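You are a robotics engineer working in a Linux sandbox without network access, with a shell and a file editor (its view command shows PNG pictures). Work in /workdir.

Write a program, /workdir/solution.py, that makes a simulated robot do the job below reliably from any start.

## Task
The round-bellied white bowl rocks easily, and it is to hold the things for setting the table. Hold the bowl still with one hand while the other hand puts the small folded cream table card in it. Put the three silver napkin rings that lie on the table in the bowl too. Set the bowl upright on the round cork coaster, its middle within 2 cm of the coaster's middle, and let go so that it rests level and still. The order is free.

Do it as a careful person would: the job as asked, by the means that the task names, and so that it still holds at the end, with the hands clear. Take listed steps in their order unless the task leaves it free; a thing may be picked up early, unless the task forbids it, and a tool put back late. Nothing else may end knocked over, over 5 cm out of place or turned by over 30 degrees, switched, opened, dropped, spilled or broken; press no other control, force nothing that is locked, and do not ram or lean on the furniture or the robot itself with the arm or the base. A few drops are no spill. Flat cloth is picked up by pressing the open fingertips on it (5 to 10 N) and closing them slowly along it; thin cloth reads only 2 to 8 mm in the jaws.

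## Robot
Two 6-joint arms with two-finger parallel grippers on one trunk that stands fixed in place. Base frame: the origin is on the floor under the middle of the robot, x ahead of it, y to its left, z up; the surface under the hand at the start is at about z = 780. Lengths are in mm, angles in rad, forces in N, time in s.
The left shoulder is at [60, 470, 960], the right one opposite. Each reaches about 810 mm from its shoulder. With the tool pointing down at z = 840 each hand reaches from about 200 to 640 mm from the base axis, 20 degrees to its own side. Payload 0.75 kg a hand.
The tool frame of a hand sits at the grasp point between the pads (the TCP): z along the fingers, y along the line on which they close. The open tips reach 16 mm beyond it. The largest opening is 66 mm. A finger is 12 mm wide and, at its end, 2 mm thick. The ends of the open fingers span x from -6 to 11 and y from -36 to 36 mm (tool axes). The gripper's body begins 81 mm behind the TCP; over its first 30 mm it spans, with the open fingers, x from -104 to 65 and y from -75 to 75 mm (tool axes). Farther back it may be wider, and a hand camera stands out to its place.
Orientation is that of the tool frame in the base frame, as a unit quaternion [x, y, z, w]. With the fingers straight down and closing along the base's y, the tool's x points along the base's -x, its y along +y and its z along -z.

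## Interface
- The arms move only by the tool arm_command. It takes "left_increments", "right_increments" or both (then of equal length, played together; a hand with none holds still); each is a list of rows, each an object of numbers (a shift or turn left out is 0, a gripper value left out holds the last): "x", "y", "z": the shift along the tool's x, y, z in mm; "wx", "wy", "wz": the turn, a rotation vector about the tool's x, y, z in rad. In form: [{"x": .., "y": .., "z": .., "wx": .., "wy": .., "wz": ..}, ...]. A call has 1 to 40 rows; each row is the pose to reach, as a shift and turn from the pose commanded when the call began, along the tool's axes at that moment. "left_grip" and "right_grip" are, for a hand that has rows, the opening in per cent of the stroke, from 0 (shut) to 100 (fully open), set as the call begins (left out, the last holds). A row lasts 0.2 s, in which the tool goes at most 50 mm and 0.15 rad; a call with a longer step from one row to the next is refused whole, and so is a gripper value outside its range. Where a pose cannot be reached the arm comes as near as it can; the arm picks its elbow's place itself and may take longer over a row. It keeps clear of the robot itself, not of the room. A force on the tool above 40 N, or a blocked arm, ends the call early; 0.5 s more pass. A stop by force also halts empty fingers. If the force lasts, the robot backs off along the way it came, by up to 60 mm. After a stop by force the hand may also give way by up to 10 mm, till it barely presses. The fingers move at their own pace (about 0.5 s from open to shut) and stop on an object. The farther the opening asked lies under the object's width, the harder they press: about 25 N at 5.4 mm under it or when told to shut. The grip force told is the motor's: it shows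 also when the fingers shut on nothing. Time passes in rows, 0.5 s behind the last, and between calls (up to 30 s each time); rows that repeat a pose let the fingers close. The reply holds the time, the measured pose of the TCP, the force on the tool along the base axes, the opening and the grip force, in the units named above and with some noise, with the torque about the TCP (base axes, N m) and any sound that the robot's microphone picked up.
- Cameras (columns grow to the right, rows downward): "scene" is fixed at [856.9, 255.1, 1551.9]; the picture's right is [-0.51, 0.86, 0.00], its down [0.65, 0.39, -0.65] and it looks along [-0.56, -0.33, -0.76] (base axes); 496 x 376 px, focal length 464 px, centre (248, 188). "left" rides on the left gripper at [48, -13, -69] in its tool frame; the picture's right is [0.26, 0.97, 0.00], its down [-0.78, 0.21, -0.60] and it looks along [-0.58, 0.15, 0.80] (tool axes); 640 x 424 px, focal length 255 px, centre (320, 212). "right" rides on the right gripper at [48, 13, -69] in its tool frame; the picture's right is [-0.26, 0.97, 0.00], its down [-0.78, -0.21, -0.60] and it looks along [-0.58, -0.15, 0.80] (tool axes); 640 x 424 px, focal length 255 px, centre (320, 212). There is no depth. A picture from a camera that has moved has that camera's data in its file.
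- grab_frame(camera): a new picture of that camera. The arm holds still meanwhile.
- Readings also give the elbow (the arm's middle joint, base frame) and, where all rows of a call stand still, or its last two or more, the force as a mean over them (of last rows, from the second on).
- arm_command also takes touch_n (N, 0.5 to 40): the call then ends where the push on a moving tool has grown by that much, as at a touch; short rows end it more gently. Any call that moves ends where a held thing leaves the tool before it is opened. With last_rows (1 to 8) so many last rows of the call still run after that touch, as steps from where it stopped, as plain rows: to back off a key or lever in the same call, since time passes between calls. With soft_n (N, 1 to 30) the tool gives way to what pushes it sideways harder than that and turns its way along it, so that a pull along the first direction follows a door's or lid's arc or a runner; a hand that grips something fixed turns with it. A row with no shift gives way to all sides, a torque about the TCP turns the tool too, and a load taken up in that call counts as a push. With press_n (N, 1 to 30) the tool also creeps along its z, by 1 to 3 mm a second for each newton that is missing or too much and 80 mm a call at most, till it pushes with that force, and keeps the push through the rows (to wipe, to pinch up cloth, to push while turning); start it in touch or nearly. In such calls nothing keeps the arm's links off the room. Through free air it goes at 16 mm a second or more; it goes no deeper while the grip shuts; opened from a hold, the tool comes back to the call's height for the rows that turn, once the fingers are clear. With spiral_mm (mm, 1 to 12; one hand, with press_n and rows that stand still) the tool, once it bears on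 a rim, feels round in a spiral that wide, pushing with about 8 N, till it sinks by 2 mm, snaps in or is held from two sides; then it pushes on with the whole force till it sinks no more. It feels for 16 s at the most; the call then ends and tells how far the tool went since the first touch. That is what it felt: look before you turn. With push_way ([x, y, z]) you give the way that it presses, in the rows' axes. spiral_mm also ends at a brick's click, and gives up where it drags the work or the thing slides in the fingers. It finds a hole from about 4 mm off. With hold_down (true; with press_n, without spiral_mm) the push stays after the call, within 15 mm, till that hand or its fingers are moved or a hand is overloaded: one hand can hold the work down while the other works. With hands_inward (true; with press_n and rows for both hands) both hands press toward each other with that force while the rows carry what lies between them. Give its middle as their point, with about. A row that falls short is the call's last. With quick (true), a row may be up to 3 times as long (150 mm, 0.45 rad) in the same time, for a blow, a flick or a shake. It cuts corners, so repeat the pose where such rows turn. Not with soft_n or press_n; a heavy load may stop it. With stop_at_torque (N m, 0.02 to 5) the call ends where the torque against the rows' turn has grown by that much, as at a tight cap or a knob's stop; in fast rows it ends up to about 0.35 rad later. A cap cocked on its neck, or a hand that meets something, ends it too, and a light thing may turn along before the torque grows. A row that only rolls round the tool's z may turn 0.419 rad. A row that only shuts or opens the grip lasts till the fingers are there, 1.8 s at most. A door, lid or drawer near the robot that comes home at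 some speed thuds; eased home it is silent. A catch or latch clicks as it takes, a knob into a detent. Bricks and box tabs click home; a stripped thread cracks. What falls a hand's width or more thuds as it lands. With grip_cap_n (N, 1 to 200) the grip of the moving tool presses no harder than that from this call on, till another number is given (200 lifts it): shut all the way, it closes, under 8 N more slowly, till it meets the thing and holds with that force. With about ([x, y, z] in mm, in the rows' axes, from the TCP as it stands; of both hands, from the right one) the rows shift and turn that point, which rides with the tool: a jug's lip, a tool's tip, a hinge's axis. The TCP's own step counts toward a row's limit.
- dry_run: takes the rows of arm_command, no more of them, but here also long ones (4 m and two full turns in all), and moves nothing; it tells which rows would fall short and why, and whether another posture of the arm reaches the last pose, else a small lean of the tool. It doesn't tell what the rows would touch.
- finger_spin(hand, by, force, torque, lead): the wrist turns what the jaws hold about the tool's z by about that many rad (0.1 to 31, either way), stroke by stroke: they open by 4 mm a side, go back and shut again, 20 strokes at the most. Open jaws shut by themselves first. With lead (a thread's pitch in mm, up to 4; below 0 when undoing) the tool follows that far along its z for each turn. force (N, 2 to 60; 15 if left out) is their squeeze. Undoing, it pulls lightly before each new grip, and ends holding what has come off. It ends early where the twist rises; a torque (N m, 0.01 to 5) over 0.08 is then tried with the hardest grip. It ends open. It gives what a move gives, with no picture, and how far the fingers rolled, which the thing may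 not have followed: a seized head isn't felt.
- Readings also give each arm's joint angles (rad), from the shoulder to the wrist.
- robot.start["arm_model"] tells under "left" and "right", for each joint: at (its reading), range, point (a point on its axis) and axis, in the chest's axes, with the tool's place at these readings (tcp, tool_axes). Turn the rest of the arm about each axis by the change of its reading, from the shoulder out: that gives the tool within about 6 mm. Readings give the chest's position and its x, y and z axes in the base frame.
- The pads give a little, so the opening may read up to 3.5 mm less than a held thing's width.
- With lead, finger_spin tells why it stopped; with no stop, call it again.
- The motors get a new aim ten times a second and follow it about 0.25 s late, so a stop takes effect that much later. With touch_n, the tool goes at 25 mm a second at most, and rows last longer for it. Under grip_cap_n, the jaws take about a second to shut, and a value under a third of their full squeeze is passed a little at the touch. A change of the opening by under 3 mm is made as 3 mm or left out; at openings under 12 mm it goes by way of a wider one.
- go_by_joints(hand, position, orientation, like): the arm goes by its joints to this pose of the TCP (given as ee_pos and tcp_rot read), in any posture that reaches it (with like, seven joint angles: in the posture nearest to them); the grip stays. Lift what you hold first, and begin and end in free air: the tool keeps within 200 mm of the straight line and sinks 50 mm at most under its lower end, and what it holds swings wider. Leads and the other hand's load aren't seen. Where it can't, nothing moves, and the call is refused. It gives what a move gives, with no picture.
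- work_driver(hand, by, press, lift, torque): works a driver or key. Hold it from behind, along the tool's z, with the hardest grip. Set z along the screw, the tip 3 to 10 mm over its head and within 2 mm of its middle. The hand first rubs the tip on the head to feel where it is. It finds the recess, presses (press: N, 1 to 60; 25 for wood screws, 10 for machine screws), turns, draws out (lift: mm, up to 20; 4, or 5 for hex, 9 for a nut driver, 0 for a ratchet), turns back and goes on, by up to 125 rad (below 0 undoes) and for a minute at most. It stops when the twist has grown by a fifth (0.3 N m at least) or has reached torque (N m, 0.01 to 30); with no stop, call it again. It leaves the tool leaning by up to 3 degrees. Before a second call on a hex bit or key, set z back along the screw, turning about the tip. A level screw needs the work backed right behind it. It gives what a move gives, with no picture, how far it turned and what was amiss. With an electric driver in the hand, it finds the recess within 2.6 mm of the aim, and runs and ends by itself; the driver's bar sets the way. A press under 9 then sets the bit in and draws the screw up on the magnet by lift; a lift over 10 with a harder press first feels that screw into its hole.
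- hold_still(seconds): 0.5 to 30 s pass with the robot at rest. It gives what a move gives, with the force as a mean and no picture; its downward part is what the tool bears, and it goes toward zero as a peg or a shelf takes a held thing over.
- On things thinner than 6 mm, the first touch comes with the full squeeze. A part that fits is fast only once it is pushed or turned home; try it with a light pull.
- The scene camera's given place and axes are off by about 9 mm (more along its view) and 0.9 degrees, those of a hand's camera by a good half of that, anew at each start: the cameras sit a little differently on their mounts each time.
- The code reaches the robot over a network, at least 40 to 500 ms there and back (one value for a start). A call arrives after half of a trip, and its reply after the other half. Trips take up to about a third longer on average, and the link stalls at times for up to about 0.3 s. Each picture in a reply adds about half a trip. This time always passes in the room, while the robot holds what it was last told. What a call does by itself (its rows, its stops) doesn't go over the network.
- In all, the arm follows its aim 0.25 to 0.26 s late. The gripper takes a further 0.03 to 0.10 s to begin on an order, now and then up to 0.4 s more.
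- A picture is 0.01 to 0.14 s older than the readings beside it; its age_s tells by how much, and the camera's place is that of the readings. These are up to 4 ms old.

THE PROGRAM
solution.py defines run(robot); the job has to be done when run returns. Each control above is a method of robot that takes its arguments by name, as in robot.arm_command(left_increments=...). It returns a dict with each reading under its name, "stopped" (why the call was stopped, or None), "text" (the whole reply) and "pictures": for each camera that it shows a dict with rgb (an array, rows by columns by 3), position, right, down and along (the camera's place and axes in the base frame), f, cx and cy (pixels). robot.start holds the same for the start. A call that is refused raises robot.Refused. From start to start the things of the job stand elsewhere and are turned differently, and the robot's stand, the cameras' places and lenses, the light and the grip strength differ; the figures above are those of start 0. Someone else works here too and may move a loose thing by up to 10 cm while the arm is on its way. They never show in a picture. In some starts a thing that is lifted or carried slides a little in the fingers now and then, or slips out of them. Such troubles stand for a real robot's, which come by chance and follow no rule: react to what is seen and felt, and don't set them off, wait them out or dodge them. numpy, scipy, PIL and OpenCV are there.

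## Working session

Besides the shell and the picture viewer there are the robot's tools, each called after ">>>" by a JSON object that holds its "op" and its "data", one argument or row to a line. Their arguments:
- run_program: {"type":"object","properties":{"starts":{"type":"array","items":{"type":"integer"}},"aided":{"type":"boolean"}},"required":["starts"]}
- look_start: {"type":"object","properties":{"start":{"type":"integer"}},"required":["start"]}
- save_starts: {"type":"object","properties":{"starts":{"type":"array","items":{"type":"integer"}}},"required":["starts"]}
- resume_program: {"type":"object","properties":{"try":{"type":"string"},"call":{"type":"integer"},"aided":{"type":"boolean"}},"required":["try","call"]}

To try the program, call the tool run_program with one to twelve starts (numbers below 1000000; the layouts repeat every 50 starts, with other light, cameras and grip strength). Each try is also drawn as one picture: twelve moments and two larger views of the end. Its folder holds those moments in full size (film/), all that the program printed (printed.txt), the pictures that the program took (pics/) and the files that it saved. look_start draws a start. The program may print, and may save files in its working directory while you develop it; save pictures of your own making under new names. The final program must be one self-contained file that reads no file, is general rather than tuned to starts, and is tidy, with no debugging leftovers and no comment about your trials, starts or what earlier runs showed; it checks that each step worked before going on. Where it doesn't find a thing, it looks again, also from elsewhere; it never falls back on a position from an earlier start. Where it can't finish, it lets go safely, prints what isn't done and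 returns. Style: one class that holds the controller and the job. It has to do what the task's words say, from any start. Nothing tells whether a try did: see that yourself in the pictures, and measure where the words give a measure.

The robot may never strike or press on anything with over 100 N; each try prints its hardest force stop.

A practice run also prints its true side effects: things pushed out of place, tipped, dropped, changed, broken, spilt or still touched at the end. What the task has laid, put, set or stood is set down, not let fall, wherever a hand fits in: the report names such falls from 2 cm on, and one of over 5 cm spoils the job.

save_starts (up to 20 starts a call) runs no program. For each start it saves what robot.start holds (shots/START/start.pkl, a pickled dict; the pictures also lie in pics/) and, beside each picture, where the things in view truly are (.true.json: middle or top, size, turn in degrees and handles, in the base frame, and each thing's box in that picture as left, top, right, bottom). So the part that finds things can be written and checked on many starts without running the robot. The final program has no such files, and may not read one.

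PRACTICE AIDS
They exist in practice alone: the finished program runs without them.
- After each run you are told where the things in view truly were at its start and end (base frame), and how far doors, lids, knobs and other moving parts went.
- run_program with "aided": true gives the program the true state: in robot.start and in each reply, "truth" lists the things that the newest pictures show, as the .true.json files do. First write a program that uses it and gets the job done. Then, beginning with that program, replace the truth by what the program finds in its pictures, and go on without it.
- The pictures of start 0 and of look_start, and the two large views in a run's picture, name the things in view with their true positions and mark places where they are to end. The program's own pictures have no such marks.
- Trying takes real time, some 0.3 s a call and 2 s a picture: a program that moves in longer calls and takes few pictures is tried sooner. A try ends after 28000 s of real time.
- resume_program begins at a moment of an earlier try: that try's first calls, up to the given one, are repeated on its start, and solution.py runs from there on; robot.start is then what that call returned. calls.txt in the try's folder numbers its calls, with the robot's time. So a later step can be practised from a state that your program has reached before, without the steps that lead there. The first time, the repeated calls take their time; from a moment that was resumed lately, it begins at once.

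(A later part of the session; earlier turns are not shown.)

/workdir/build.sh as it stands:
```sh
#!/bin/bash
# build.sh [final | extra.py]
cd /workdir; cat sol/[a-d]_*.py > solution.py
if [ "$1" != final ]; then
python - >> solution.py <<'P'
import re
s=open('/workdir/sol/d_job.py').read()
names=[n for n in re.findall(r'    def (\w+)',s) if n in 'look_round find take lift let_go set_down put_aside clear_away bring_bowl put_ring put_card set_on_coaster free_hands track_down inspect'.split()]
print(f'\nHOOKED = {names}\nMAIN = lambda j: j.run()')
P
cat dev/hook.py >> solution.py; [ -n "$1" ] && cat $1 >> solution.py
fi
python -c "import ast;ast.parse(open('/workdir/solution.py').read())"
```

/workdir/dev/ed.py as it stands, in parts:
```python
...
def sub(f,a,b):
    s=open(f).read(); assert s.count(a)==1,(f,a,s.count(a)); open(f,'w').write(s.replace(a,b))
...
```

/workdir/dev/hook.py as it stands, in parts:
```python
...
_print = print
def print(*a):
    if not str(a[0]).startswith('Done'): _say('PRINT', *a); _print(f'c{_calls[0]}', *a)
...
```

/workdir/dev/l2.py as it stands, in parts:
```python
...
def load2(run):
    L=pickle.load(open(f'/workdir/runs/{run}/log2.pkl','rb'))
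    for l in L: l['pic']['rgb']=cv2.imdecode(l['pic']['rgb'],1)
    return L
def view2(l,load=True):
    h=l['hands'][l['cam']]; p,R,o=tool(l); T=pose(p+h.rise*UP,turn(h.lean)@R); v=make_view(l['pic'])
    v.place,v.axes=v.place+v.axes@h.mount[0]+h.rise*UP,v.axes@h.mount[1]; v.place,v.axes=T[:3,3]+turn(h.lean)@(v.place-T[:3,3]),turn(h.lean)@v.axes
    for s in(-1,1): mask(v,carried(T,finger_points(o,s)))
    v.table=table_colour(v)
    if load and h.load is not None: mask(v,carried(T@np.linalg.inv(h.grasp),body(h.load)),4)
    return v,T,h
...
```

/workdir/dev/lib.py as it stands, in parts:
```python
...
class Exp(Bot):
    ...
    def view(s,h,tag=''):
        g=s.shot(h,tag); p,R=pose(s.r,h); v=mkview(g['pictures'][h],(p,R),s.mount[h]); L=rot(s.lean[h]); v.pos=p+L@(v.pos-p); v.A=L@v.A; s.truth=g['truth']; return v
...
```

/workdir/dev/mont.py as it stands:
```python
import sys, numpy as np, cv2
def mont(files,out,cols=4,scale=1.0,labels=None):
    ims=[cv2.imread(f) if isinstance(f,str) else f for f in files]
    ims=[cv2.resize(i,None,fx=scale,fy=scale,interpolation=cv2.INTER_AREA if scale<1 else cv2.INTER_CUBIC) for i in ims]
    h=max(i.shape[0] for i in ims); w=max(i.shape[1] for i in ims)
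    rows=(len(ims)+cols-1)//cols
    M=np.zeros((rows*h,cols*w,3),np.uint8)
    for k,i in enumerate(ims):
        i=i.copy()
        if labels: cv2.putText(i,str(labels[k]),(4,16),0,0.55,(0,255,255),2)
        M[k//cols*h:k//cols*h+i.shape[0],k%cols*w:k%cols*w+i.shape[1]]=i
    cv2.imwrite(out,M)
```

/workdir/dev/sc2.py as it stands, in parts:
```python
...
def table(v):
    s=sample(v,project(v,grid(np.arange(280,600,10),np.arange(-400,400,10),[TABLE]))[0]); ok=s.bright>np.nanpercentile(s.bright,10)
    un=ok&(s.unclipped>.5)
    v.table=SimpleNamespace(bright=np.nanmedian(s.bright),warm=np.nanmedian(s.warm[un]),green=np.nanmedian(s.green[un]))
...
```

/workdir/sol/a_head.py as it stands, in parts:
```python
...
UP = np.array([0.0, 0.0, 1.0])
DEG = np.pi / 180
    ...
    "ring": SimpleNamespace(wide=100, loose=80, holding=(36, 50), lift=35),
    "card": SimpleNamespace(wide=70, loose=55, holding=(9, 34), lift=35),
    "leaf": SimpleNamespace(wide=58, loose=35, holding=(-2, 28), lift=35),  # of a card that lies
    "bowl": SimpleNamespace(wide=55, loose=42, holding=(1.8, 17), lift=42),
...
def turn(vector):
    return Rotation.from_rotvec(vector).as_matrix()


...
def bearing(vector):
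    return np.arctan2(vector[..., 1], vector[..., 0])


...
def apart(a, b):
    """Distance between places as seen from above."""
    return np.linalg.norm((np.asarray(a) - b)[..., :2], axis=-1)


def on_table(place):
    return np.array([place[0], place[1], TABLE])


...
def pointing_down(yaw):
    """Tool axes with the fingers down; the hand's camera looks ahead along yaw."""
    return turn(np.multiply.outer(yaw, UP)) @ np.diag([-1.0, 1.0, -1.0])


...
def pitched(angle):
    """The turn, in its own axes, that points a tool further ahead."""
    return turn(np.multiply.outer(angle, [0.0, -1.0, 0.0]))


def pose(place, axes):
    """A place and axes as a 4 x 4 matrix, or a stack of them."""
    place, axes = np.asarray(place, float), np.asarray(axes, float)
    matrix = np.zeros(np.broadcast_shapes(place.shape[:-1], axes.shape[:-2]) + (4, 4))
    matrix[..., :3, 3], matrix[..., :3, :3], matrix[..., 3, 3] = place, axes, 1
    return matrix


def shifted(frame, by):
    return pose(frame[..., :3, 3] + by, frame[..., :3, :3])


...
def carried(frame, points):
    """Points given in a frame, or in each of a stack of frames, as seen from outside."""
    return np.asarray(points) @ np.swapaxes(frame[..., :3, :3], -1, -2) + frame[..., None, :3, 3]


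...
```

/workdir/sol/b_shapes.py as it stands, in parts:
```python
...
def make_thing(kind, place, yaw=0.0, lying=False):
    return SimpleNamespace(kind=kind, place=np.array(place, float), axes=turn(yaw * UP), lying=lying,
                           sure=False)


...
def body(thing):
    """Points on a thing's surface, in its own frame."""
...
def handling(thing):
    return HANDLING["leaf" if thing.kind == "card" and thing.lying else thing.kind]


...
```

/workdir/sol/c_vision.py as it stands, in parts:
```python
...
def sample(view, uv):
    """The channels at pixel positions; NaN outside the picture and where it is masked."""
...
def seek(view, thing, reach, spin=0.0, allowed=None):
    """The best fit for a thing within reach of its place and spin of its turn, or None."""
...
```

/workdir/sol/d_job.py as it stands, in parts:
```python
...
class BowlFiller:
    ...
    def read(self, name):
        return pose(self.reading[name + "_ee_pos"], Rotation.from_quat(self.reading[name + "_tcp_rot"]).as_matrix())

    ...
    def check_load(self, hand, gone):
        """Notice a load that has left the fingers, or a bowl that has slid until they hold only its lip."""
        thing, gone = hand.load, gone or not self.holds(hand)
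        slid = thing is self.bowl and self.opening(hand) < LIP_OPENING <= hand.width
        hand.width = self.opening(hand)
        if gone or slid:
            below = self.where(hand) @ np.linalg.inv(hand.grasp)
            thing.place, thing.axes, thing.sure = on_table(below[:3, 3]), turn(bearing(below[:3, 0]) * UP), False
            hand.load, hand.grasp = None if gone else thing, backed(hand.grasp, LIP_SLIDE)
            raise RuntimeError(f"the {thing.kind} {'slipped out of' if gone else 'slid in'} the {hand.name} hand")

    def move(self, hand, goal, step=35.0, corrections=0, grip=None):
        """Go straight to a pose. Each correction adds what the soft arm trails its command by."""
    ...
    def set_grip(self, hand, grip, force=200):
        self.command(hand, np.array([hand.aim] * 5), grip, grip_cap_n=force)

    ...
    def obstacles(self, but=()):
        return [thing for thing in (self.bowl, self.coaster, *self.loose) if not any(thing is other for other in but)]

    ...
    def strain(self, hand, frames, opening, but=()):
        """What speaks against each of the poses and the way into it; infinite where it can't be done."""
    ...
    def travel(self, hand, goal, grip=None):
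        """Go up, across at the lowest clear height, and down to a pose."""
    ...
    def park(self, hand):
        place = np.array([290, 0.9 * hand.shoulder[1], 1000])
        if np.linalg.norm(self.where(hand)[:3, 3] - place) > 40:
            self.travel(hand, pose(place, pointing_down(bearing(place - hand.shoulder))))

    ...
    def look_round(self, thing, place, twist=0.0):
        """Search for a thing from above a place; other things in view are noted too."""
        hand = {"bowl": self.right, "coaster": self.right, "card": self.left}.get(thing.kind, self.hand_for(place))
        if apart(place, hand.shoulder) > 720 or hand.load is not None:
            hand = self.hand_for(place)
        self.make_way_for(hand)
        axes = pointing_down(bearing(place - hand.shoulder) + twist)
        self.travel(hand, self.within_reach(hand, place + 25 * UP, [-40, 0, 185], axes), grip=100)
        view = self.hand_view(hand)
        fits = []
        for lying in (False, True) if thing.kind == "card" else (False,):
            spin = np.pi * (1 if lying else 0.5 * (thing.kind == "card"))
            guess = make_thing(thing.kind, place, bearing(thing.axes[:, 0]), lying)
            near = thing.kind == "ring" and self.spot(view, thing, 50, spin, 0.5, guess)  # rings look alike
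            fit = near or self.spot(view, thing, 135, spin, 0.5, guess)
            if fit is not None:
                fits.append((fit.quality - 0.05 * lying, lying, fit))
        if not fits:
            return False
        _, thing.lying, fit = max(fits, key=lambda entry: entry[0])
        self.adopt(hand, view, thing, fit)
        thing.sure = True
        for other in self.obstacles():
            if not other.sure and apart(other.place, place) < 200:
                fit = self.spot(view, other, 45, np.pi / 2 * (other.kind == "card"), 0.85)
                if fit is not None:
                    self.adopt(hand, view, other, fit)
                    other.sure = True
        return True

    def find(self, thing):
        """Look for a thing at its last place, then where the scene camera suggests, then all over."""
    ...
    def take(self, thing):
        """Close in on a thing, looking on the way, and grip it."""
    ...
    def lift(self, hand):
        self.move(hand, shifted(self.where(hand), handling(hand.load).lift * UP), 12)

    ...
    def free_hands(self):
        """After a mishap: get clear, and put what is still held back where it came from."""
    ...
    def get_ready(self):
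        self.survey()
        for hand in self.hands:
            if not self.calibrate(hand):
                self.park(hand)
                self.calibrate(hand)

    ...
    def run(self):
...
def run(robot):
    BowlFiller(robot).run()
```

```bash
cd /workdir && cat dev/t16.py dev/x_ring.py dev/hook.py dev/ed.py dev/v.py; ls runs | tail -30
```

```text
exec(open('/workdir/dev/l2.py').read())
import glob,time
from mont import mont
np.set_printoptions(precision=0,suppress=True,linewidth=200)
ims=[];lab=[]
for run in ('034_start51','034_start73'):
    L=load2(run)
    for i,l in enumerate(L):
        if l['cam']!='left' or i<3: continue
        R=[t for t in l['truth'] if t['name']=='napkin ring' and t['tilt']==90]
        if not R or l['hands']['left'].load is not None: continue
        v,T,h=view2(l); t=min(R,key=lambda t:apart(np.array(t['centre']),T[:3,3])); c=np.array(t['centre']); P=on_table(c)
        if apart(P,T[:3,3])>110: continue
        far=T[2,3]>940; t0=time.time(); im=l['pic']['rgb'][:,:,::-1].copy(); o=[]
        for ly in(0,1):
            f=seek(v,make_thing('ring',P+[10,10,0],0.,ly),50 if far else 35,np.pi/2*ly); o.append(f'{f.quality:.2f}/{f.seen:.1f} {(f.place-P)}')
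        print(run[-2:],i,far,*o,f"{bearing(f.axes[:,0])/DEG:.0f} vs {t['yaw']:.0f} {time.time()-t0:.1f}s")
        for u in project(v,f.place+outline_of(v,moved(make_thing('ring',P,0.,1),f.place,f.axes))[0][0])[0]: cv2.circle(im,(int(u[0]),int(u[1])),0,(0,255,0),-1)
        u=project(v,c)[0].astype(int); r=45 if far else 90; im=cv2.copyMakeBorder(im,200,200,200,200,0)[u[1]+200-r:u[1]+200+r,u[0]+200-r:u[0]+200+r]
        if im.size: ims.append(cv2.resize(im,(200,200))); lab.append(f'{run[-2:]} {i}')
mont(ims,'/workdir/dev/m.png',7,1,lab)
def truth(j):
    return [(np.array(t['centre']),round(t['yaw']),t['tilt']) for t in j.robot.grab_frame(camera='scene')['truth'] if t['name']=='napkin ring']
def MAIN(j):
    j.get_ready()
    for t in j.obstacles():
        if not t.sure: j.find(t)
    for ring in sorted(j.loose[:3],key=lambda r:-r.place[1])[:2]:
      try:
        h=j.take(ring); j.lift(h); p=np.arcsin(-h.grasp[2,0]); P=ring.place
        mid=carried(np.linalg.inv(h.grasp),body(ring)).mean(0)
        Fs=np.array([pose(P+50*UP-a@mid,a) for a in pointing_down(np.arange(0,360,15)*DEG)@turn([68*DEG,0,0])]+[pose(P+50*UP-a@mid,a) for a in pointing_down(np.arange(0,360,15)*DEG)@pitched(p+62*DEG)])
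        c=j.strain(h,Fs,60); F=Fs[c.argmin()]; _print(c.argmin(),c.min())
        if not np.isfinite(c.min()): j.free_hands(); continue
        j.travel(h,shifted(F,50*UP)); j.move(h,F); h.load=None; j.set_grip(h,100); j.move(h,shifted(F,90*UP)); j.park(h)
        _print(truth(j))
        for tw in(0,70*DEG): ring.sure=False; j.look_round(ring,P,tw); ring.place=P
        for back in (80,):
            T=min(truth(j),key=lambda t:apart(t[0],P))[0]
            j.travel(h,pose(T+back*UP,pointing_down(bearing(T-h.shoulder)))); j.hand_view(h); j.park(h)
      except RuntimeError as e: print(e); j.free_hands()


# ==== dev hook
import pickle, time, traceback
np.set_printoptions(precision=0, suppress=True, linewidth=200)
LOG = []; TRACE = []; _job = []
def _say(*a): TRACE.append(f"{_job[0].reading.get('clock', 0):6.1f} c{_calls[0]:3d} " + " ".join(map(str, a)))
_calls = [0]
class _Robot:
    def __init__(s, r): s.r = r; s.start = r.start; s.Refused = r.Refused
    def __getattr__(s, n):
        f = getattr(s.r, n)
        def g(**k):
            out = f(**k); _calls[0] += 1
            if n == 'grab_frame':
                j = _job[0]; c = k['camera']; p = out['pictures'][c]
                LOG.append(dict(cam=c, call=_calls[0], pic={**p, 'rgb': cv2.imencode('.png', np.asarray(p['rgb']))[1]}, truth=out.get('truth'), fits=[], r={a: b for a, b in j.reading.items() if a not in ('pictures', 'truth')}, hands={h.name: pickle.loads(pickle.dumps(SimpleNamespace(**{**vars(h), 'view': None}))) for h in j.hands}))
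            elif n == 'arm_command':
                h = 'left' if 'left_increments' in k else 'right'
                ex = [l for l in out['text'].split('\n') if not l.startswith(('left_', 'right_', 'clock', 'chest')) and 'allow' not in l and 'so far' not in l]
                _say('      cmd', h[0], len(k[h + '_increments']), np.array(out[h + '_ee_pos']), 'o', out[h + '_opening'], 'F', np.array(out[h + '_contact_force']), *ex)
            return out
        return g
def _wrap(name):
    f = getattr(BowlFiller, name)
    def g(s, *a, **k):
        _say(name, *[getattr(x, 'name', None) or f"{x.kind}{x.place[:2]}" for x in a if isinstance(x, SimpleNamespace)])
        return f(s, *a, **k)
    setattr(BowlFiller, name, g)
for _n in HOOKED: _wrap(_n)
_seek = seek
def seek(view, thing, reach, *a, **k):
    t = time.process_time(); f = _seek(view, thing, reach, *a, **k)
    if f is None: _say('    seek', thing.kind, reach, 'none'); return f
    ol = outline_of(view, moved(thing, f.place, f.axes))[0][0]
    if thing.kind in ('bowl', 'coaster'): ol = ol @ f.turn.T
    if LOG: LOG[-1]['fits'].append((thing.kind, f.quality, project(view, f.place + ol)[0] if len(ol) else np.zeros((0, 2))))
    _say('    seek', f'#{len(LOG) - 1}', thing.kind + 'L' * thing.lying, reach, f'q{f.quality:.2f} s{f.seen:.2f}', f.place, 'd', f.place - thing.place, 'tilt', np.cross(f.axes[:, 2], UP)[:2] / DEG, f'{time.process_time() - t:.1f}s')
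    return f
def _note(f):
    def g(view, x):
        r = f(view, x); _say('    ', f.__name__, r, *([x.place] if f.__name__ == 'coaster_under' else [])); return r
    return g
shows_ring, shows_card, coaster_under = map(_note, (shows_ring, shows_card, coaster_under))
_cal = BowlFiller.calibrate
def _c(s, h): r = _cal(s, h); _say('calibrate', r); return r
BowlFiller.calibrate = _c
_let_go = BowlFiller.let_go
def _lg(s, hand, *a):
    def st(tag):
        T = s.robot.grab_frame(camera='scene').get('truth')
        b = [t for t in T if t['name'] == 'cereal bowl'][0]; R = turn(-bearing(s.bowl.axes[:, 0]) * UP); c = np.array(b['centre']) * [1, 1, 0]
        _say('  TRUE', tag, 'bowl', np.array(b['centre']), 'tilt', b['tilt'], *[f"{t['name'][-4:]}{R @ (np.array(t['centre']) - c)}t{t['tilt']}" for t in T if t['name'] in ('napkin ring', 'table card') and apart(np.array(t['centre']), c) < 85])
    into = AIDED and (hand.load is s.bowl or apart(s.where(hand)[:3, 3], s.bowl.place) < 70)
    if into: st('before ' + hand.load.kind)
    _let_go(s, hand, *a)
    if into: st('after')
BowlFiller.let_go = _lg
_print = print
def print(*a):
    if not str(a[0]).startswith('Done'): _say('PRINT', *a); _print(f'c{_calls[0]}', *a)
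def run(robot):
    global AIDED; AIDED = bool(robot.start.get('truth'))
    j = BowlFiller(_Robot(robot)); _job.append(j)
    try: MAIN(j)
    except Exception: _print(traceback.format_exc()[-700:])
    finally:
        pickle.dump(LOG, open('log2.pkl', 'wb')); open('trace.txt', 'w').write('\n'.join(TRACE) + '\n')
A,B,C,D='sol/a_head.py','sol/b_shapes.py','sol/c_vision.py','sol/d_job.py'
def sub(f,a,b):
    s=open(f).read(); assert s.count(a)==1,(f,a,s.count(a)); open(f,'w').write(s.replace(a,b))
def between(f,a,b,new):
    s=open(f).read(); assert s.count(a)==1,(f,a,s.count(a)); i=s.index(a); j=s.index(b,i+1) if b else len(s); open(f,'w').write(s[:i]+new+s[j:])
# v.py RUN "[idx]" cols scale : pictures of a try with the fits drawn in
import sys,pickle,cv2,glob,numpy as np; sys.path.insert(0,'/workdir/dev')
from mont import mont
ims=[];lab=[]
for run in sorted(glob.glob(f'/workdir/runs/{sys.argv[1]}')):
  L=pickle.load(open(run+'/log2.pkl','rb')); n=len(L)
  for i in eval(sys.argv[2]):
    if i>=n: continue
    l=L[i]; im=cv2.imdecode(l['pic']['rgb'],1)[:,:,::-1].copy()
    for k,q,uv in l['fits']:
        for u in np.clip(uv,-99,9999): cv2.circle(im,(int(u[0]),int(u[1])),1,(0,255,0) if q>.5 else (0,0,255),-1)
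    ims.append(im); lab.append(f"{run.split('start')[-1]}#{i%n} "+' '.join(f'{k[:2]}{q:.2f}' for k,q,_ in l['fits']))
mont(ims,'/workdir/dev/m.png',int(sys.argv[3]) if len(sys.argv)>3 else 5,float(sys.argv[4]) if len(sys.argv)>4 else .5,lab)
028_start37
028_start38
028_start39
028_start57
028_start62
028_start63
029_start35
030_start31
031_start51
031_start52
031_start54
031_start60
031_start66
031_start69
031_start73
031_start82
032_start51
032_start52
032_start60
032_start69
032_start72
032_start73
033_start52
033_start54
033_start70
033_start73
033_start81
034_start51
034_start69
034_start73
```

```bash
cd /workdir && python - <<'P'
exec(open('dev/ed.py').read())
sub('dev/t16.py',"o.append(f'{f.quality:.2f}/{f.seen:.1f} {(f.place-P)}')","o.append(f'{f.quality:.2f}/{f.seen:.1f} {(f.place-P)}' if f else 'none')\n        if f is None: print(run[-2:],i,*o); continue")
P
cat dev/l2.py; python dev/t16.py
```

```text
exec(open('/workdir/dev/logs.py').read())
def load2(run):
    L=pickle.load(open(f'/workdir/runs/{run}/log2.pkl','rb'))
    for l in L: l['pic']['rgb']=cv2.imdecode(l['pic']['rgb'],1)
    return L
def view2(l,load=True):
    h=l['hands'][l['cam']]; p,R,o=tool(l); T=pose(p+h.rise*UP,turn(h.lean)@R); v=make_view(l['pic'])
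    v.place,v.axes=v.place+v.axes@h.mount[0]+h.rise*UP,v.axes@h.mount[1]; v.place,v.axes=T[:3,3]+turn(h.lean)@(v.place-T[:3,3]),turn(h.lean)@v.axes
    for s in(-1,1): mask(v,carried(T,finger_points(o,s)))
    v.table=table_colour(v)
    if load and h.load is not None: mask(v,carried(T@np.linalg.inv(h.grasp),body(h.load)),4)
    return v,T,h
def tr(l,name): return [np.array(t['centre']) for t in l['truth'] if t['name']==name and 'centre' in t]
51 10 True 0.10/1.0 [28. 17.  2.] 0.71/1.0 [-8.  4. -4.] -82 vs -174 0.5s
51 11 True 0.24/1.0 [-13.  13. -15.] 0.64/1.0 [-7.  9. -6.] -83 vs -174 0.3s
51 13 False 0.12/1.0 [ -2.   2. -10.] 0.72/1.0 [-4.  6. -6.] 99 vs -174 0.3s
51 14 0.00/0.0 [10. 10.  0.] none
51 15 0.00/0.0 [10. 10.  0.] none
51 17 True 0.12/1.0 [-34.  32.   4.] 0.64/1.0 [  1.   7. -10.] -90 vs 174 0.4s
51 18 True 0.23/1.0 [-4. 11. -7.] 0.64/1.0 [-6. 10. -4.] 89 vs 174 0.3s
51 20 False 0.15/1.0 [ -0.   9. -10.] 0.58/1.0 [ 0.  7. -6.] -91 vs 174 0.3s
73 9 True 0.22/1.0 [-17.   3.  -2.] 0.65/1.0 [-12.  10.   4.] 70 vs -14 0.4s
73 10 True 0.48/1.0 [-5. 13. -6.] 0.66/1.0 [-13.   3.  22.] -17 vs -14 0.3s
73 12 False 0.18/1.0 [-13.  -1.  -6.] 0.61/1.0 [-6.  2. -4.] -9 vs -14 0.3s
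73 16 True 0.16/1.0 [-5. 13. -2.] 0.59/1.0 [-10.  10.  12.] -22 vs -14 0.4s
73 17 True 0.26/1.0 [-3. 14. -7.] 0.75/1.0 [-3.  7. -0.] 84 vs -14 0.3s
73 19 False 0.15/1.0 [-2.  7. -2.] 0.65/1.0 [ 3.  1. -5.] 80 vs -14 0.3s
```

View /workdir/dev/m.png

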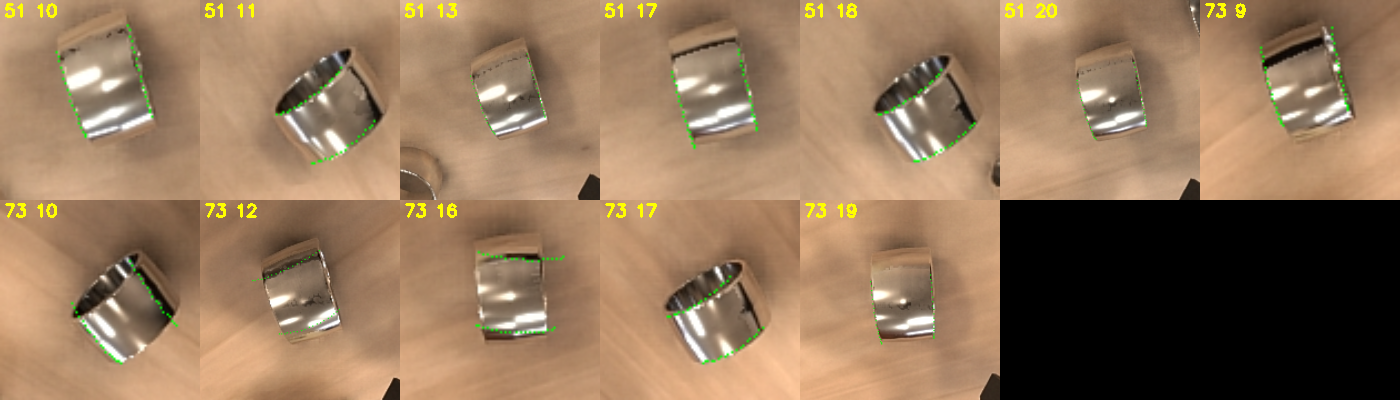

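```bash
cd /workdir && cat dev/logs.py | head -20; cat > dev/t17.py <<'P'
exec(open('/workdir/dev/l2.py').read())
import glob,time,sys
np.set_printoptions(precision=0,suppress=True,linewidth=200)
def e0(view, uv, out, scale):
    middle, inner, outer = (sample(view, uv + k * out) for k in (-10 * scale, -2, 2))
    grey = np.maximum(middle.warm, inner.warm) < view.table.warm - 0.08
    return (outer.warm - inner.warm + 0.2 * abs(inner.bright - outer.bright)) / 0.15 * grey
def mk(w,d,lo):
  def e(view, uv, out, scale):
    middle, near, inner, outer = (sample(view, uv + k * out) for k in (-d * scale,-3*scale, -2, 2))
    grey = np.maximum(middle.warm, inner.warm) < view.table.warm - 0.08
    v=np.minimum((outer.warm - inner.warm + 0.2 * abs(inner.bright - outer.bright)) / 0.15,1.5)
    return v * grey* np.clip(1.2-abs(middle.bright-near.bright)/w,lo,1)
  return e
cases=[]
for run in ('034_start51','034_start73'):
    L=load2(run)
    for i,l in enumerate(L):
        if l['cam']!='left' or i<3: continue
        R=[t for t in l['truth'] if t['name']=='napkin ring' and t['tilt']==90]
        if not R or l['hands']['left'].load is not None: continue
        v,T,h=view2(l); t=min(R,key=lambda t:apart(np.array(t['centre']),T[:3,3])); c=np.array(t['centre']); P=on_table(c)
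        if apart(P,T[:3,3])>110 or (run[-2:]=='51' and i in(14,15)): continue
        cases.append((v,P,t['yaw'],T[2,3]>940))
for name,e in [('e0',e0)]+[(str(a),mk(*a)) for a in ((.6,10,0),(.6,16,0),(1,16,0),(1,24,0),(.6,24,0))]:
    lying_ring_edge=e; o=[]
    for v,P,yaw,far in cases:
        f=seek(v,make_thing('ring',P+[10,10,0],0.,1),50 if far else 35,np.pi/2)
        err=((bearing(f.axes[:,0])/DEG-yaw)%180)-90
        o.append(f'{f.quality:.2f}/{err:.0f}')
    print(name,*o)
P
python dev/t17.py
```

```text
import glob,pickle,sys,time,os
sys.path.insert(0,'/workdir/dev')
from mont import mont
exec(''.join(open(f).read() for f in sorted(glob.glob('/workdir/sol/[abc]_*.py'))))
np.set_printoptions(precision=1,suppress=True,linewidth=200)
KIND={'cereal bowl':'bowl','table card':'card','napkin ring':'ring','coaster':'coaster'}
def true_things(T):
    return [SimpleNamespace(**vars(make_thing(KIND[t['name']],[*t['centre'][:2],t['foot_top_z'][0]],t['yaw']*DEG*(t['name']=='table card'))),tilt=t['tilt']) for t in T if t['name'] in KIND and 'centre' in t]
def tool(l): h=l['cam']; return np.array(l['r'][h+'_ee_pos'],float),Rotation.from_quat(l['r'][h+'_tcp_rot']).as_matrix(),l['r'][h+'_opening']
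def calib(l):
    p,R,o=tool(l); v=make_view(l['pic']); P,T=finger_outline(o); ol=(P@R.T,T@R.T)
    G=patch(p,12,1,np.arange(-12,13,2)); c=G[rate(v,ol,finger_edge,G).argmax()]
    f=refine(v,ol,finger_edge,c,c,[6,6,6,.008,.008,.008])
    return v.axes.T@(f.turn.T@(v.place-f.place)+p-v.place), v.axes.T@f.turn.T@v.axes, f.quality
def hview(l,m):
    p,R,o=tool(l); v=make_view(l['pic']); v.place=v.place+v.axes@m[0]; v.axes=v.axes@m[1]
    for s in(-1,1): mask(v,p+finger_points(o,s)@R.T)
    v.table=table_colour(v); return v
def hand_logs(pat):
    for f in sorted(glob.glob(f'/workdir/runs/{pat}/log.pkl')):
e0 0.71/2 0.64/1 0.72/3 0.64/6 0.64/5 0.58/5 0.65/-6 0.66/87 0.61/-85 0.59/82 0.75/8 0.65/4
(0.6, 10, 0) 0.51/-84 0.58/-89 0.40/3 0.63/-82 0.63/85 0.60/3 0.54/-2 0.59/7 0.46/-2 0.55/77 0.79/87 0.60/2
(0.6, 16, 0) 0.44/-87 0.44/87 0.44/3 0.55/-87 0.59/84 0.39/5 0.60/85 0.58/-87 0.49/-1 0.58/84 0.50/-86 0.46/3
(1, 16, 0) 0.49/-87 0.46/86 0.53/2 0.59/-87 0.65/88 0.45/5 0.61/85 0.46/75 0.52/-6 0.58/-86 0.66/-86 0.32/-86
(1, 24, 0) 0.57/1 0.56/88 0.59/3 0.50/-86 0.60/86 0.48/6 0.51/-85 0.62/-86 0.52/-82 0.36/-84 0.82/-86 0.43/-84
(0.6, 24, 0) 0.50/-84 0.53/-87 0.40/2 0.51/86 0.48/-85 0.34/5 0.48/-83 0.32/12 0.51/-79 0.50/83 0.73/-86 0.36/-87
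```

```bash
cd /workdir && cp -r sol sol_v4 && python - <<'P'
exec(open('dev/ed.py').read())
sub(B,'''    return SimpleNamespace(kind=kind, place=np.array(place, float), axes=turn(yaw * UP), lying=lying,
                           sure=False)''','''    return SimpleNamespace(kind=kind, place=np.array(place, float), axes=turn(yaw * UP), lying=lying,
                           may_lie=kind == "card", sure=False)''')
sub(A,'''    "card": SimpleNamespace(wide=70''','''    "lying ring": SimpleNamespace(wide=100, loose=80, holding=(23, 50), lift=35),
    "card": SimpleNamespace(wide=70''')
sub(A,'''    "leaf": SimpleNamespace(wide=58, loose=35, holding=(-2, 28), lift=35),  # of a card that lies''','''    "lying card": SimpleNamespace(wide=58, loose=35, holding=(-2, 28), lift=35),''')
sub(B,'''HANDLING["leaf" if thing.kind == "card" and thing.lying else thing.kind]''','''HANDLING["lying " * thing.lying + thing.kind]''')
sub(D,'''            hand.load, hand.grasp = None if gone''','''            thing.may_lie = thing is not self.bowl
            hand.load, hand.grasp = None if gone''')
sub(D,'''        for lying in (False, True) if thing.kind == "card" else (False,):
            spin = np.pi * (1 if lying else 0.5 * (thing.kind == "card"))
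''','''        for lying in (False, True) if thing.may_lie else (False,):
            spin = np.pi / 2 * ((thing.kind == "card") + lying)
''')
P
cat > dev/x_ring2.py <<'P'
def truth(j):
    return [(np.array(t['centre']),round(t['yaw']),t['tilt']) for t in j.robot.grab_frame(camera='scene')['truth'] if t['name']=='napkin ring']
def MAIN(j):
    j.get_ready()
    for t in j.obstacles():
        if not t.sure: j.find(t)
    for ring in sorted(j.loose[:3],key=lambda r:-r.place[1]):
      try:
        h=j.take(ring); j.lift(h); p=np.arcsin(-h.grasp[2,0]); P=ring.place
        mid=carried(np.linalg.inv(h.grasp),body(ring)).mean(0)
        Fs=np.array([pose(P+50*UP-a@mid,a) for a in pointing_down(np.arange(0,360,15)*DEG)@turn([68*DEG,0,0])]+[pose(P+50*UP-a@mid,a) for a in pointing_down(np.arange(0,360,15)*DEG)@pitched(p+62*DEG)])
        c=j.strain(h,Fs,60); F=Fs[c.argmin()]
        if not np.isfinite(c.min()): j.free_hands(); ring.sure=True; continue
        j.travel(h,shifted(F,50*UP)); j.move(h,F); h.load=None; j.set_grip(h,100); j.move(h,shifted(F,90*UP)); j.park(h)
        T=truth(j); _print(T); ring.sure=False; ring.may_lie=True
        if any(t[2]>60 for t in T): break
        j.find(ring)
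      except RuntimeError as e: print(e); j.free_hands()
    j.get_ready=lambda:None
    j.run()
P
./build.sh dev/x_ring2.py
```

```text
(no output)
```

>>> {"op": "run_program", "data": {
  "starts": [51,73,52,54,60],
  "aided": true
}}

```text
start 51: the program ran to its end; ended at 318 s after 189 calls; force stops 0; side effects: none; picture: runs/035_start51/film.png
truly, at the start (base frame, mm): cereal bowl middle [518.0, -103.0, 814.0], turned -125.0 degrees; table card middle [351.0, 98.0, 808.0], turned -166.0 degrees; bowl top [518.0, -103.0, 788.0], turned -125.0 degrees; napkin ring middle [451.0, 77.0, 794.0], turned 135.0 degrees; napkin ring middle [455.0, 279.0, 794.0], turned -114.0 degrees; napkin ring middle [459.0, 208.0, 794.0], turned -85.0 degrees; coaster top [530.0, -354.0, 786.0], turned 175.0 degrees; coaster middle [530.0, -354.0, 783.0], turned 175.0 degrees
truly, at the end (base frame, mm): cereal bowl middle [363.0, -14.0, 814.0], turned -97.0 degrees; table card middle [351.0, 98.0, 808.0], turned -166.0 degrees; bowl top [363.0, -14.0, 788.0], turned -97.0 degrees; napkin ring middle [388.0, -38.0, 820.0], turned -177.0 degrees; napkin ring middle [372.0, 9.0, 816.0], turned -174.0 degrees; napkin ring middle [351.0, -12.0, 802.0], turned -25.0 degrees; coaster top [530.0, -354.0, 786.0], turned 175.0 degrees; coaster middle [530.0, -354.0, 783.0], turned 175.0 degrees; medium white pumpkin middle [695.0, 415.0, 833.0], turned -172.0 degrees
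truly, parts that move: lighter gas slider slides from 0 (shut) to 12 (open) mm: 0 at the start, 0 to 0 on the way, 0 at the end
[(array([451.,  77., 794.]), 135, 0), (array([435., 303., 803.]), -166, 90), (array([459., 208., 794.]), -85, 0)]
c91 Mishap: the ring doesn't show in the bowl.
c100 Mishap: the ring is not where it was.
c139 Mishap: the ring is not where it was.
c182 Mishap: the ring is not where it was.
c188 Mishap: no hand can get at the ring.
c188 Mishap: no hand can get at the ring.
c188 Mishap: no hand can get at the ring.
c188 Mishap: no hand can get at the ring.
c188 Mishap: no hand can get at the ring.
c188 Mishap: no hand can get at the ring.
c189 Not done: a ring is not in the bowl; a card is not in the bowl; the bowl was not seen on the middle of the coaster.

start 73: the program ran to its end; ended at 326 s after 207 calls; force stops 0; side effects: none; picture: runs/035_start73/film.png
truly, at the start (base frame, mm): cereal bowl middle [324.0, -204.0, 814.0], turned -104.0 degrees; table card middle [391.0, 147.0, 808.0], turned -113.0 degrees; bowl top [324.0, -204.0, 788.0], turned -104.0 degrees; napkin ring middle [509.0, -3.0, 794.0], turned -58.0 degrees; napkin ring middle [295.0, 198.0, 794.0], turned 21.0 degrees; napkin ring middle [486.0, 173.0, 794.0], turned 127.0 degrees; coaster top [503.0, -344.0, 786.0], turned 101.0 degrees; coaster middle [503.0, -344.0, 783.0], turned 101.0 degrees; thin coverless book middle [743.0, -139.0, 865.0], turned 0.0 degrees; glue-stained coverless book middle [741.0, -110.0, 860.0], turned 0.0 degrees; brown carved bookend middle [746.0, -273.0, 878.0], turned 0.0 degrees; tall coverless book middle [743.0, -78.0, 864.0], turned 0.0 degrees; short pale coverless book middle [743.0, -49.0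, 854.0], turned 0.0 degrees
truly, at the end (base frame, mm): cereal bowl middle [501.0, -340.0, 820.0], turned -140.0 degrees; table card middle [488.0, -339.0, 846.0], turned -98.0 degrees; bowl top [501.0, -340.0, 794.0], turned -140.0 degrees; napkin ring middle [530.0, -317.0, 828.0], turned -103.0 degrees; napkin ring middle [490.0, -337.0, 808.0], turned -170.0 degrees; napkin ring middle [507.0, -361.0, 820.0], turned 53.0 degrees; coaster top [503.0, -344.0, 786.0], turned 101.0 degrees; coaster middle [503.0, -344.0, 783.0], turned 101.0 degrees
truly, parts that move: lighter gas slider slides from 0 (shut) to 12 (open) mm: 0 at the start, 0 to 0 on the way, 0 at the end
c17 the ring is not where it was
[(array([509.,  -3., 794.]), -58, 0), (array([265., 293., 794.]), 25, 0), (array([452., 201., 803.]), -20, 90)]
c106 Mishap: the ring is not where it was.
c115 Mishap: the ring is not where it was.
c124 Mishap: the ring is not where it was.
c133 Mishap: the ring is not where it was.

start 52: the program ran to its end; ended at 127 s after 69 calls; force stops 0; side effects: bowl is still touched; picture: runs/035_start52/film.png
truly, at the start (base frame, mm): cereal bowl middle [427.0, -31.0, 814.0], turned -30.0 degrees; table card middle [281.0, 140.0, 808.0], turned 15.0 degrees; bowl top [427.0, -31.0, 788.0], turned -30.0 degrees; napkin ring middle [413.0, 209.0, 794.0], turned -51.0 degrees; napkin ring middle [305.0, 357.0, 794.0], turned 121.0 degrees; napkin ring middle [520.0, 177.0, 794.0], turned 33.0 degrees; coaster top [512.0, -292.0, 786.0], turned 55.0 degrees; coaster middle [512.0, -292.0, 783.0], turned 55.0 degrees; medium white pumpkin middle [645.0, 465.0, 833.0], turned -172.0 degrees; dark carved bookend middle [739.0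, 174.0, 878.0], turned -180.0 degrees
truly, at the end (base frame, mm): 
truly, parts that move: lighter gas slider slides from 0 (shut) to 12 (open) mm: 0 at the start, 0 to 0 on the way, 0 at the end; lighter trigger slides from 0 (shut) to 9 (open) mm: -0 at the start, -0 to -0 on the way, -0 at the end
c19 the ring is not where it was
[]
[]
e "solution.py", line 1225, in g
    return f(s, *a, **k)
  File "solution.py", line 988, in bring_bowl
    self.withdraw(hand)
    ~~~~~~~~~~~~~^^^^^^
  File "solution.py", line 934, in withdraw
    self.let_go(hand, -95 * self.where(hand)[:3, 2])
    ~~~~~~~~~~~^^^^^^^^^^^^^^^^^^^^^^^^^^^^^^^^^^^^^
  File "solution.py", line 1252, in _lg
    if into: st('before ' + hand.load.kind)
             ~~^^^^^^^^^^^^^^^^^^^^^^^^^^^^
  File "solution.py", line 1249, in st
    b = [t for t in T if t['name'] == 'cereal bowl'][0]; R = turn(-bearing(s.bowl.axes[:, 0]) * UP); c = np.array(b['centre']) * [1, 1, 0]
        ~~~~~~~~~~~~~~~~~~~~~~~~~~~~~~~~~~~~~~~~~~~~^^^
IndexError: list index out of range

start 54: the program ran to its end; ended at 346 s after 227 calls; force stops 0; side effects: none; picture: runs/035_start54/film.png
truly, at the start (base frame, mm): cereal bowl middle [496.0, -108.0, 814.0], turned -152.0 degrees; table card middle [329.0, 149.0, 808.0], turned 178.0 degrees; bowl top [496.0, -108.0, 788.0], turned -152.0 degrees; napkin ring middle [616.0, 60.0, 794.0], turned 172.0 degrees; napkin ring middle [343.0, 271.0, 794.0], turned 176.0 degrees; napkin ring middle [431.0, 256.0, 794.0], turned -145.0 degrees; coaster top [572.0, -281.0, 786.0], turned -171.0 degrees; coaster middle [572.0, -281.0, 783.0], turned -171.0 degrees
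truly, at the end (base frame, mm): cereal bowl middle [567.0, -285.0, 820.0], turned 147.0 degrees; table card middle [561.0, -271.0, 848.0], turned 27.0 degrees; bowl top [567.0, -285.0, 794.0], turned 147.0 degrees; napkin ring middle [595.0, -284.0, 823.0], turned 26.0 degrees; napkin ring middle [552.0, -301.0, 820.0], turned -179.0 degrees; napkin ring middle [563.0, -274.0, 808.0], turned -159.0 degrees; coaster top [568.0, -283.0, 786.0], turned -170.0 degrees; coaster middle [568.0, -283.0, 783.0], turned -170.0 degrees; medium white pumpkin middle [695.0, 415.0, 833.0], turned -172.0 degrees
truly, parts that move: lighter gas slider slides from 0 (shut) to 12 (open) mm: 0 at the start, 0 to 0 on the way, 0 at the end
[(array([616.,  60., 794.]), 172, 0), (array([332., 269., 803.]), 178, 90), (array([431., 256., 794.]), -145, 0)]
c72 Mishap: the ring is not where it was.
c131 Mishap: the card is not where it was.
c153 Mishap: the card slipped out of the left hand.
c192 Mishap: the bowl slid in the right hand.

start 60: the program ran to its end; ended at 399 s after 223 calls; force stops 0; side effects: none; picture: runs/035_start60/film.png
truly, at the start (base frame, mm): cereal bowl middle [505.0, -23.0, 814.0], turned -96.0 degrees; table card middle [451.0, 169.0, 808.0], turned 27.0 degrees; bowl top [505.0, -23.0, 788.0], turned -96.0 degrees; napkin ring middle [571.0, 121.0, 794.0], turned -130.0 degrees; napkin ring middle [275.0, 352.0, 794.0], turned -42.0 degrees; napkin ring middle [280.0, 219.0, 794.0], turned 89.0 degrees; coaster top [502.0, -321.0, 786.0], turned 83.0 degrees; coaster middle [502.0, -321.0, 783.0], turned 83.0 degrees; dark carved bookend middle [739.0, 174.0, 878.0], turned -180.0 degrees; glue-stained coverless book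 middle [741.0, -60.0, 860.0], turned 0.0 degrees; tall coverless book middle [743.0, -28.0, 864.0], turned 0.0 degrees; thin coverless book middle [743.0, -89.0, 865.0], turned 0.0 degrees; short pale coverless book middle [743.0, 1.0, 854.0], turned 0.0 degrees; medium white pumpkin middle [645.0, 465.0, 833.0], turned -172.0 degrees; short tan coverless book middle [742.0, 34.0, 853.0], turned 0.0 degrees
truly, at the end (base frame, mm): cereal bowl middle [507.0, -319.0, 820.0], turned -94.0 degrees; table card middle [494.0, -319.0, 846.0], turned -87.0 degrees; bowl top [507.0, -319.0, 794.0], turned -94.0 degrees; napkin ring middle [529.0, -289.0, 827.0], turned 96.0 degrees; napkin ring middle [525.0, -339.0, 821.0], turned 45.0 degrees; napkin ring middle [495.0, -321.0, 808.0], turned 142.0 degrees; coaster top [502.0, -321.0, 786.0], turned 83.0 degrees; coaster middle [502.0, -321.0, 783.0], turned 83.0 degrees; lighter gas slider middle [589.0, -621.0, 802.0], slid to 0.0 (shut 0.0, open 12.0); green candle lighter middle [675.0, -627.0, 790.0], turned 0.0 degrees
truly, parts that move: lighter gas slider slides from 0 (shut) to 12 (open) mm: 0 at the start, 0 to 0 on the way, 0 at the end; lighter trigger slides from 0 (shut) to 9 (open) mm: -0 at the start, -0 to -0 on the way, -0 at the end
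[(array([571., 121., 794.]), -130, 0), (array([275., 359., 803.]), -15, 90), (array([280., 219., 794.]), 89, 0)]
c72 Mishap: the ring is not where it was.
c79 Mishap: the ring is not where it was.
c121 Mishap: the ring is not where it was.
c140 Mishap: the ring is not where it was.
c149 Mishap: the ring is not where it was.
```

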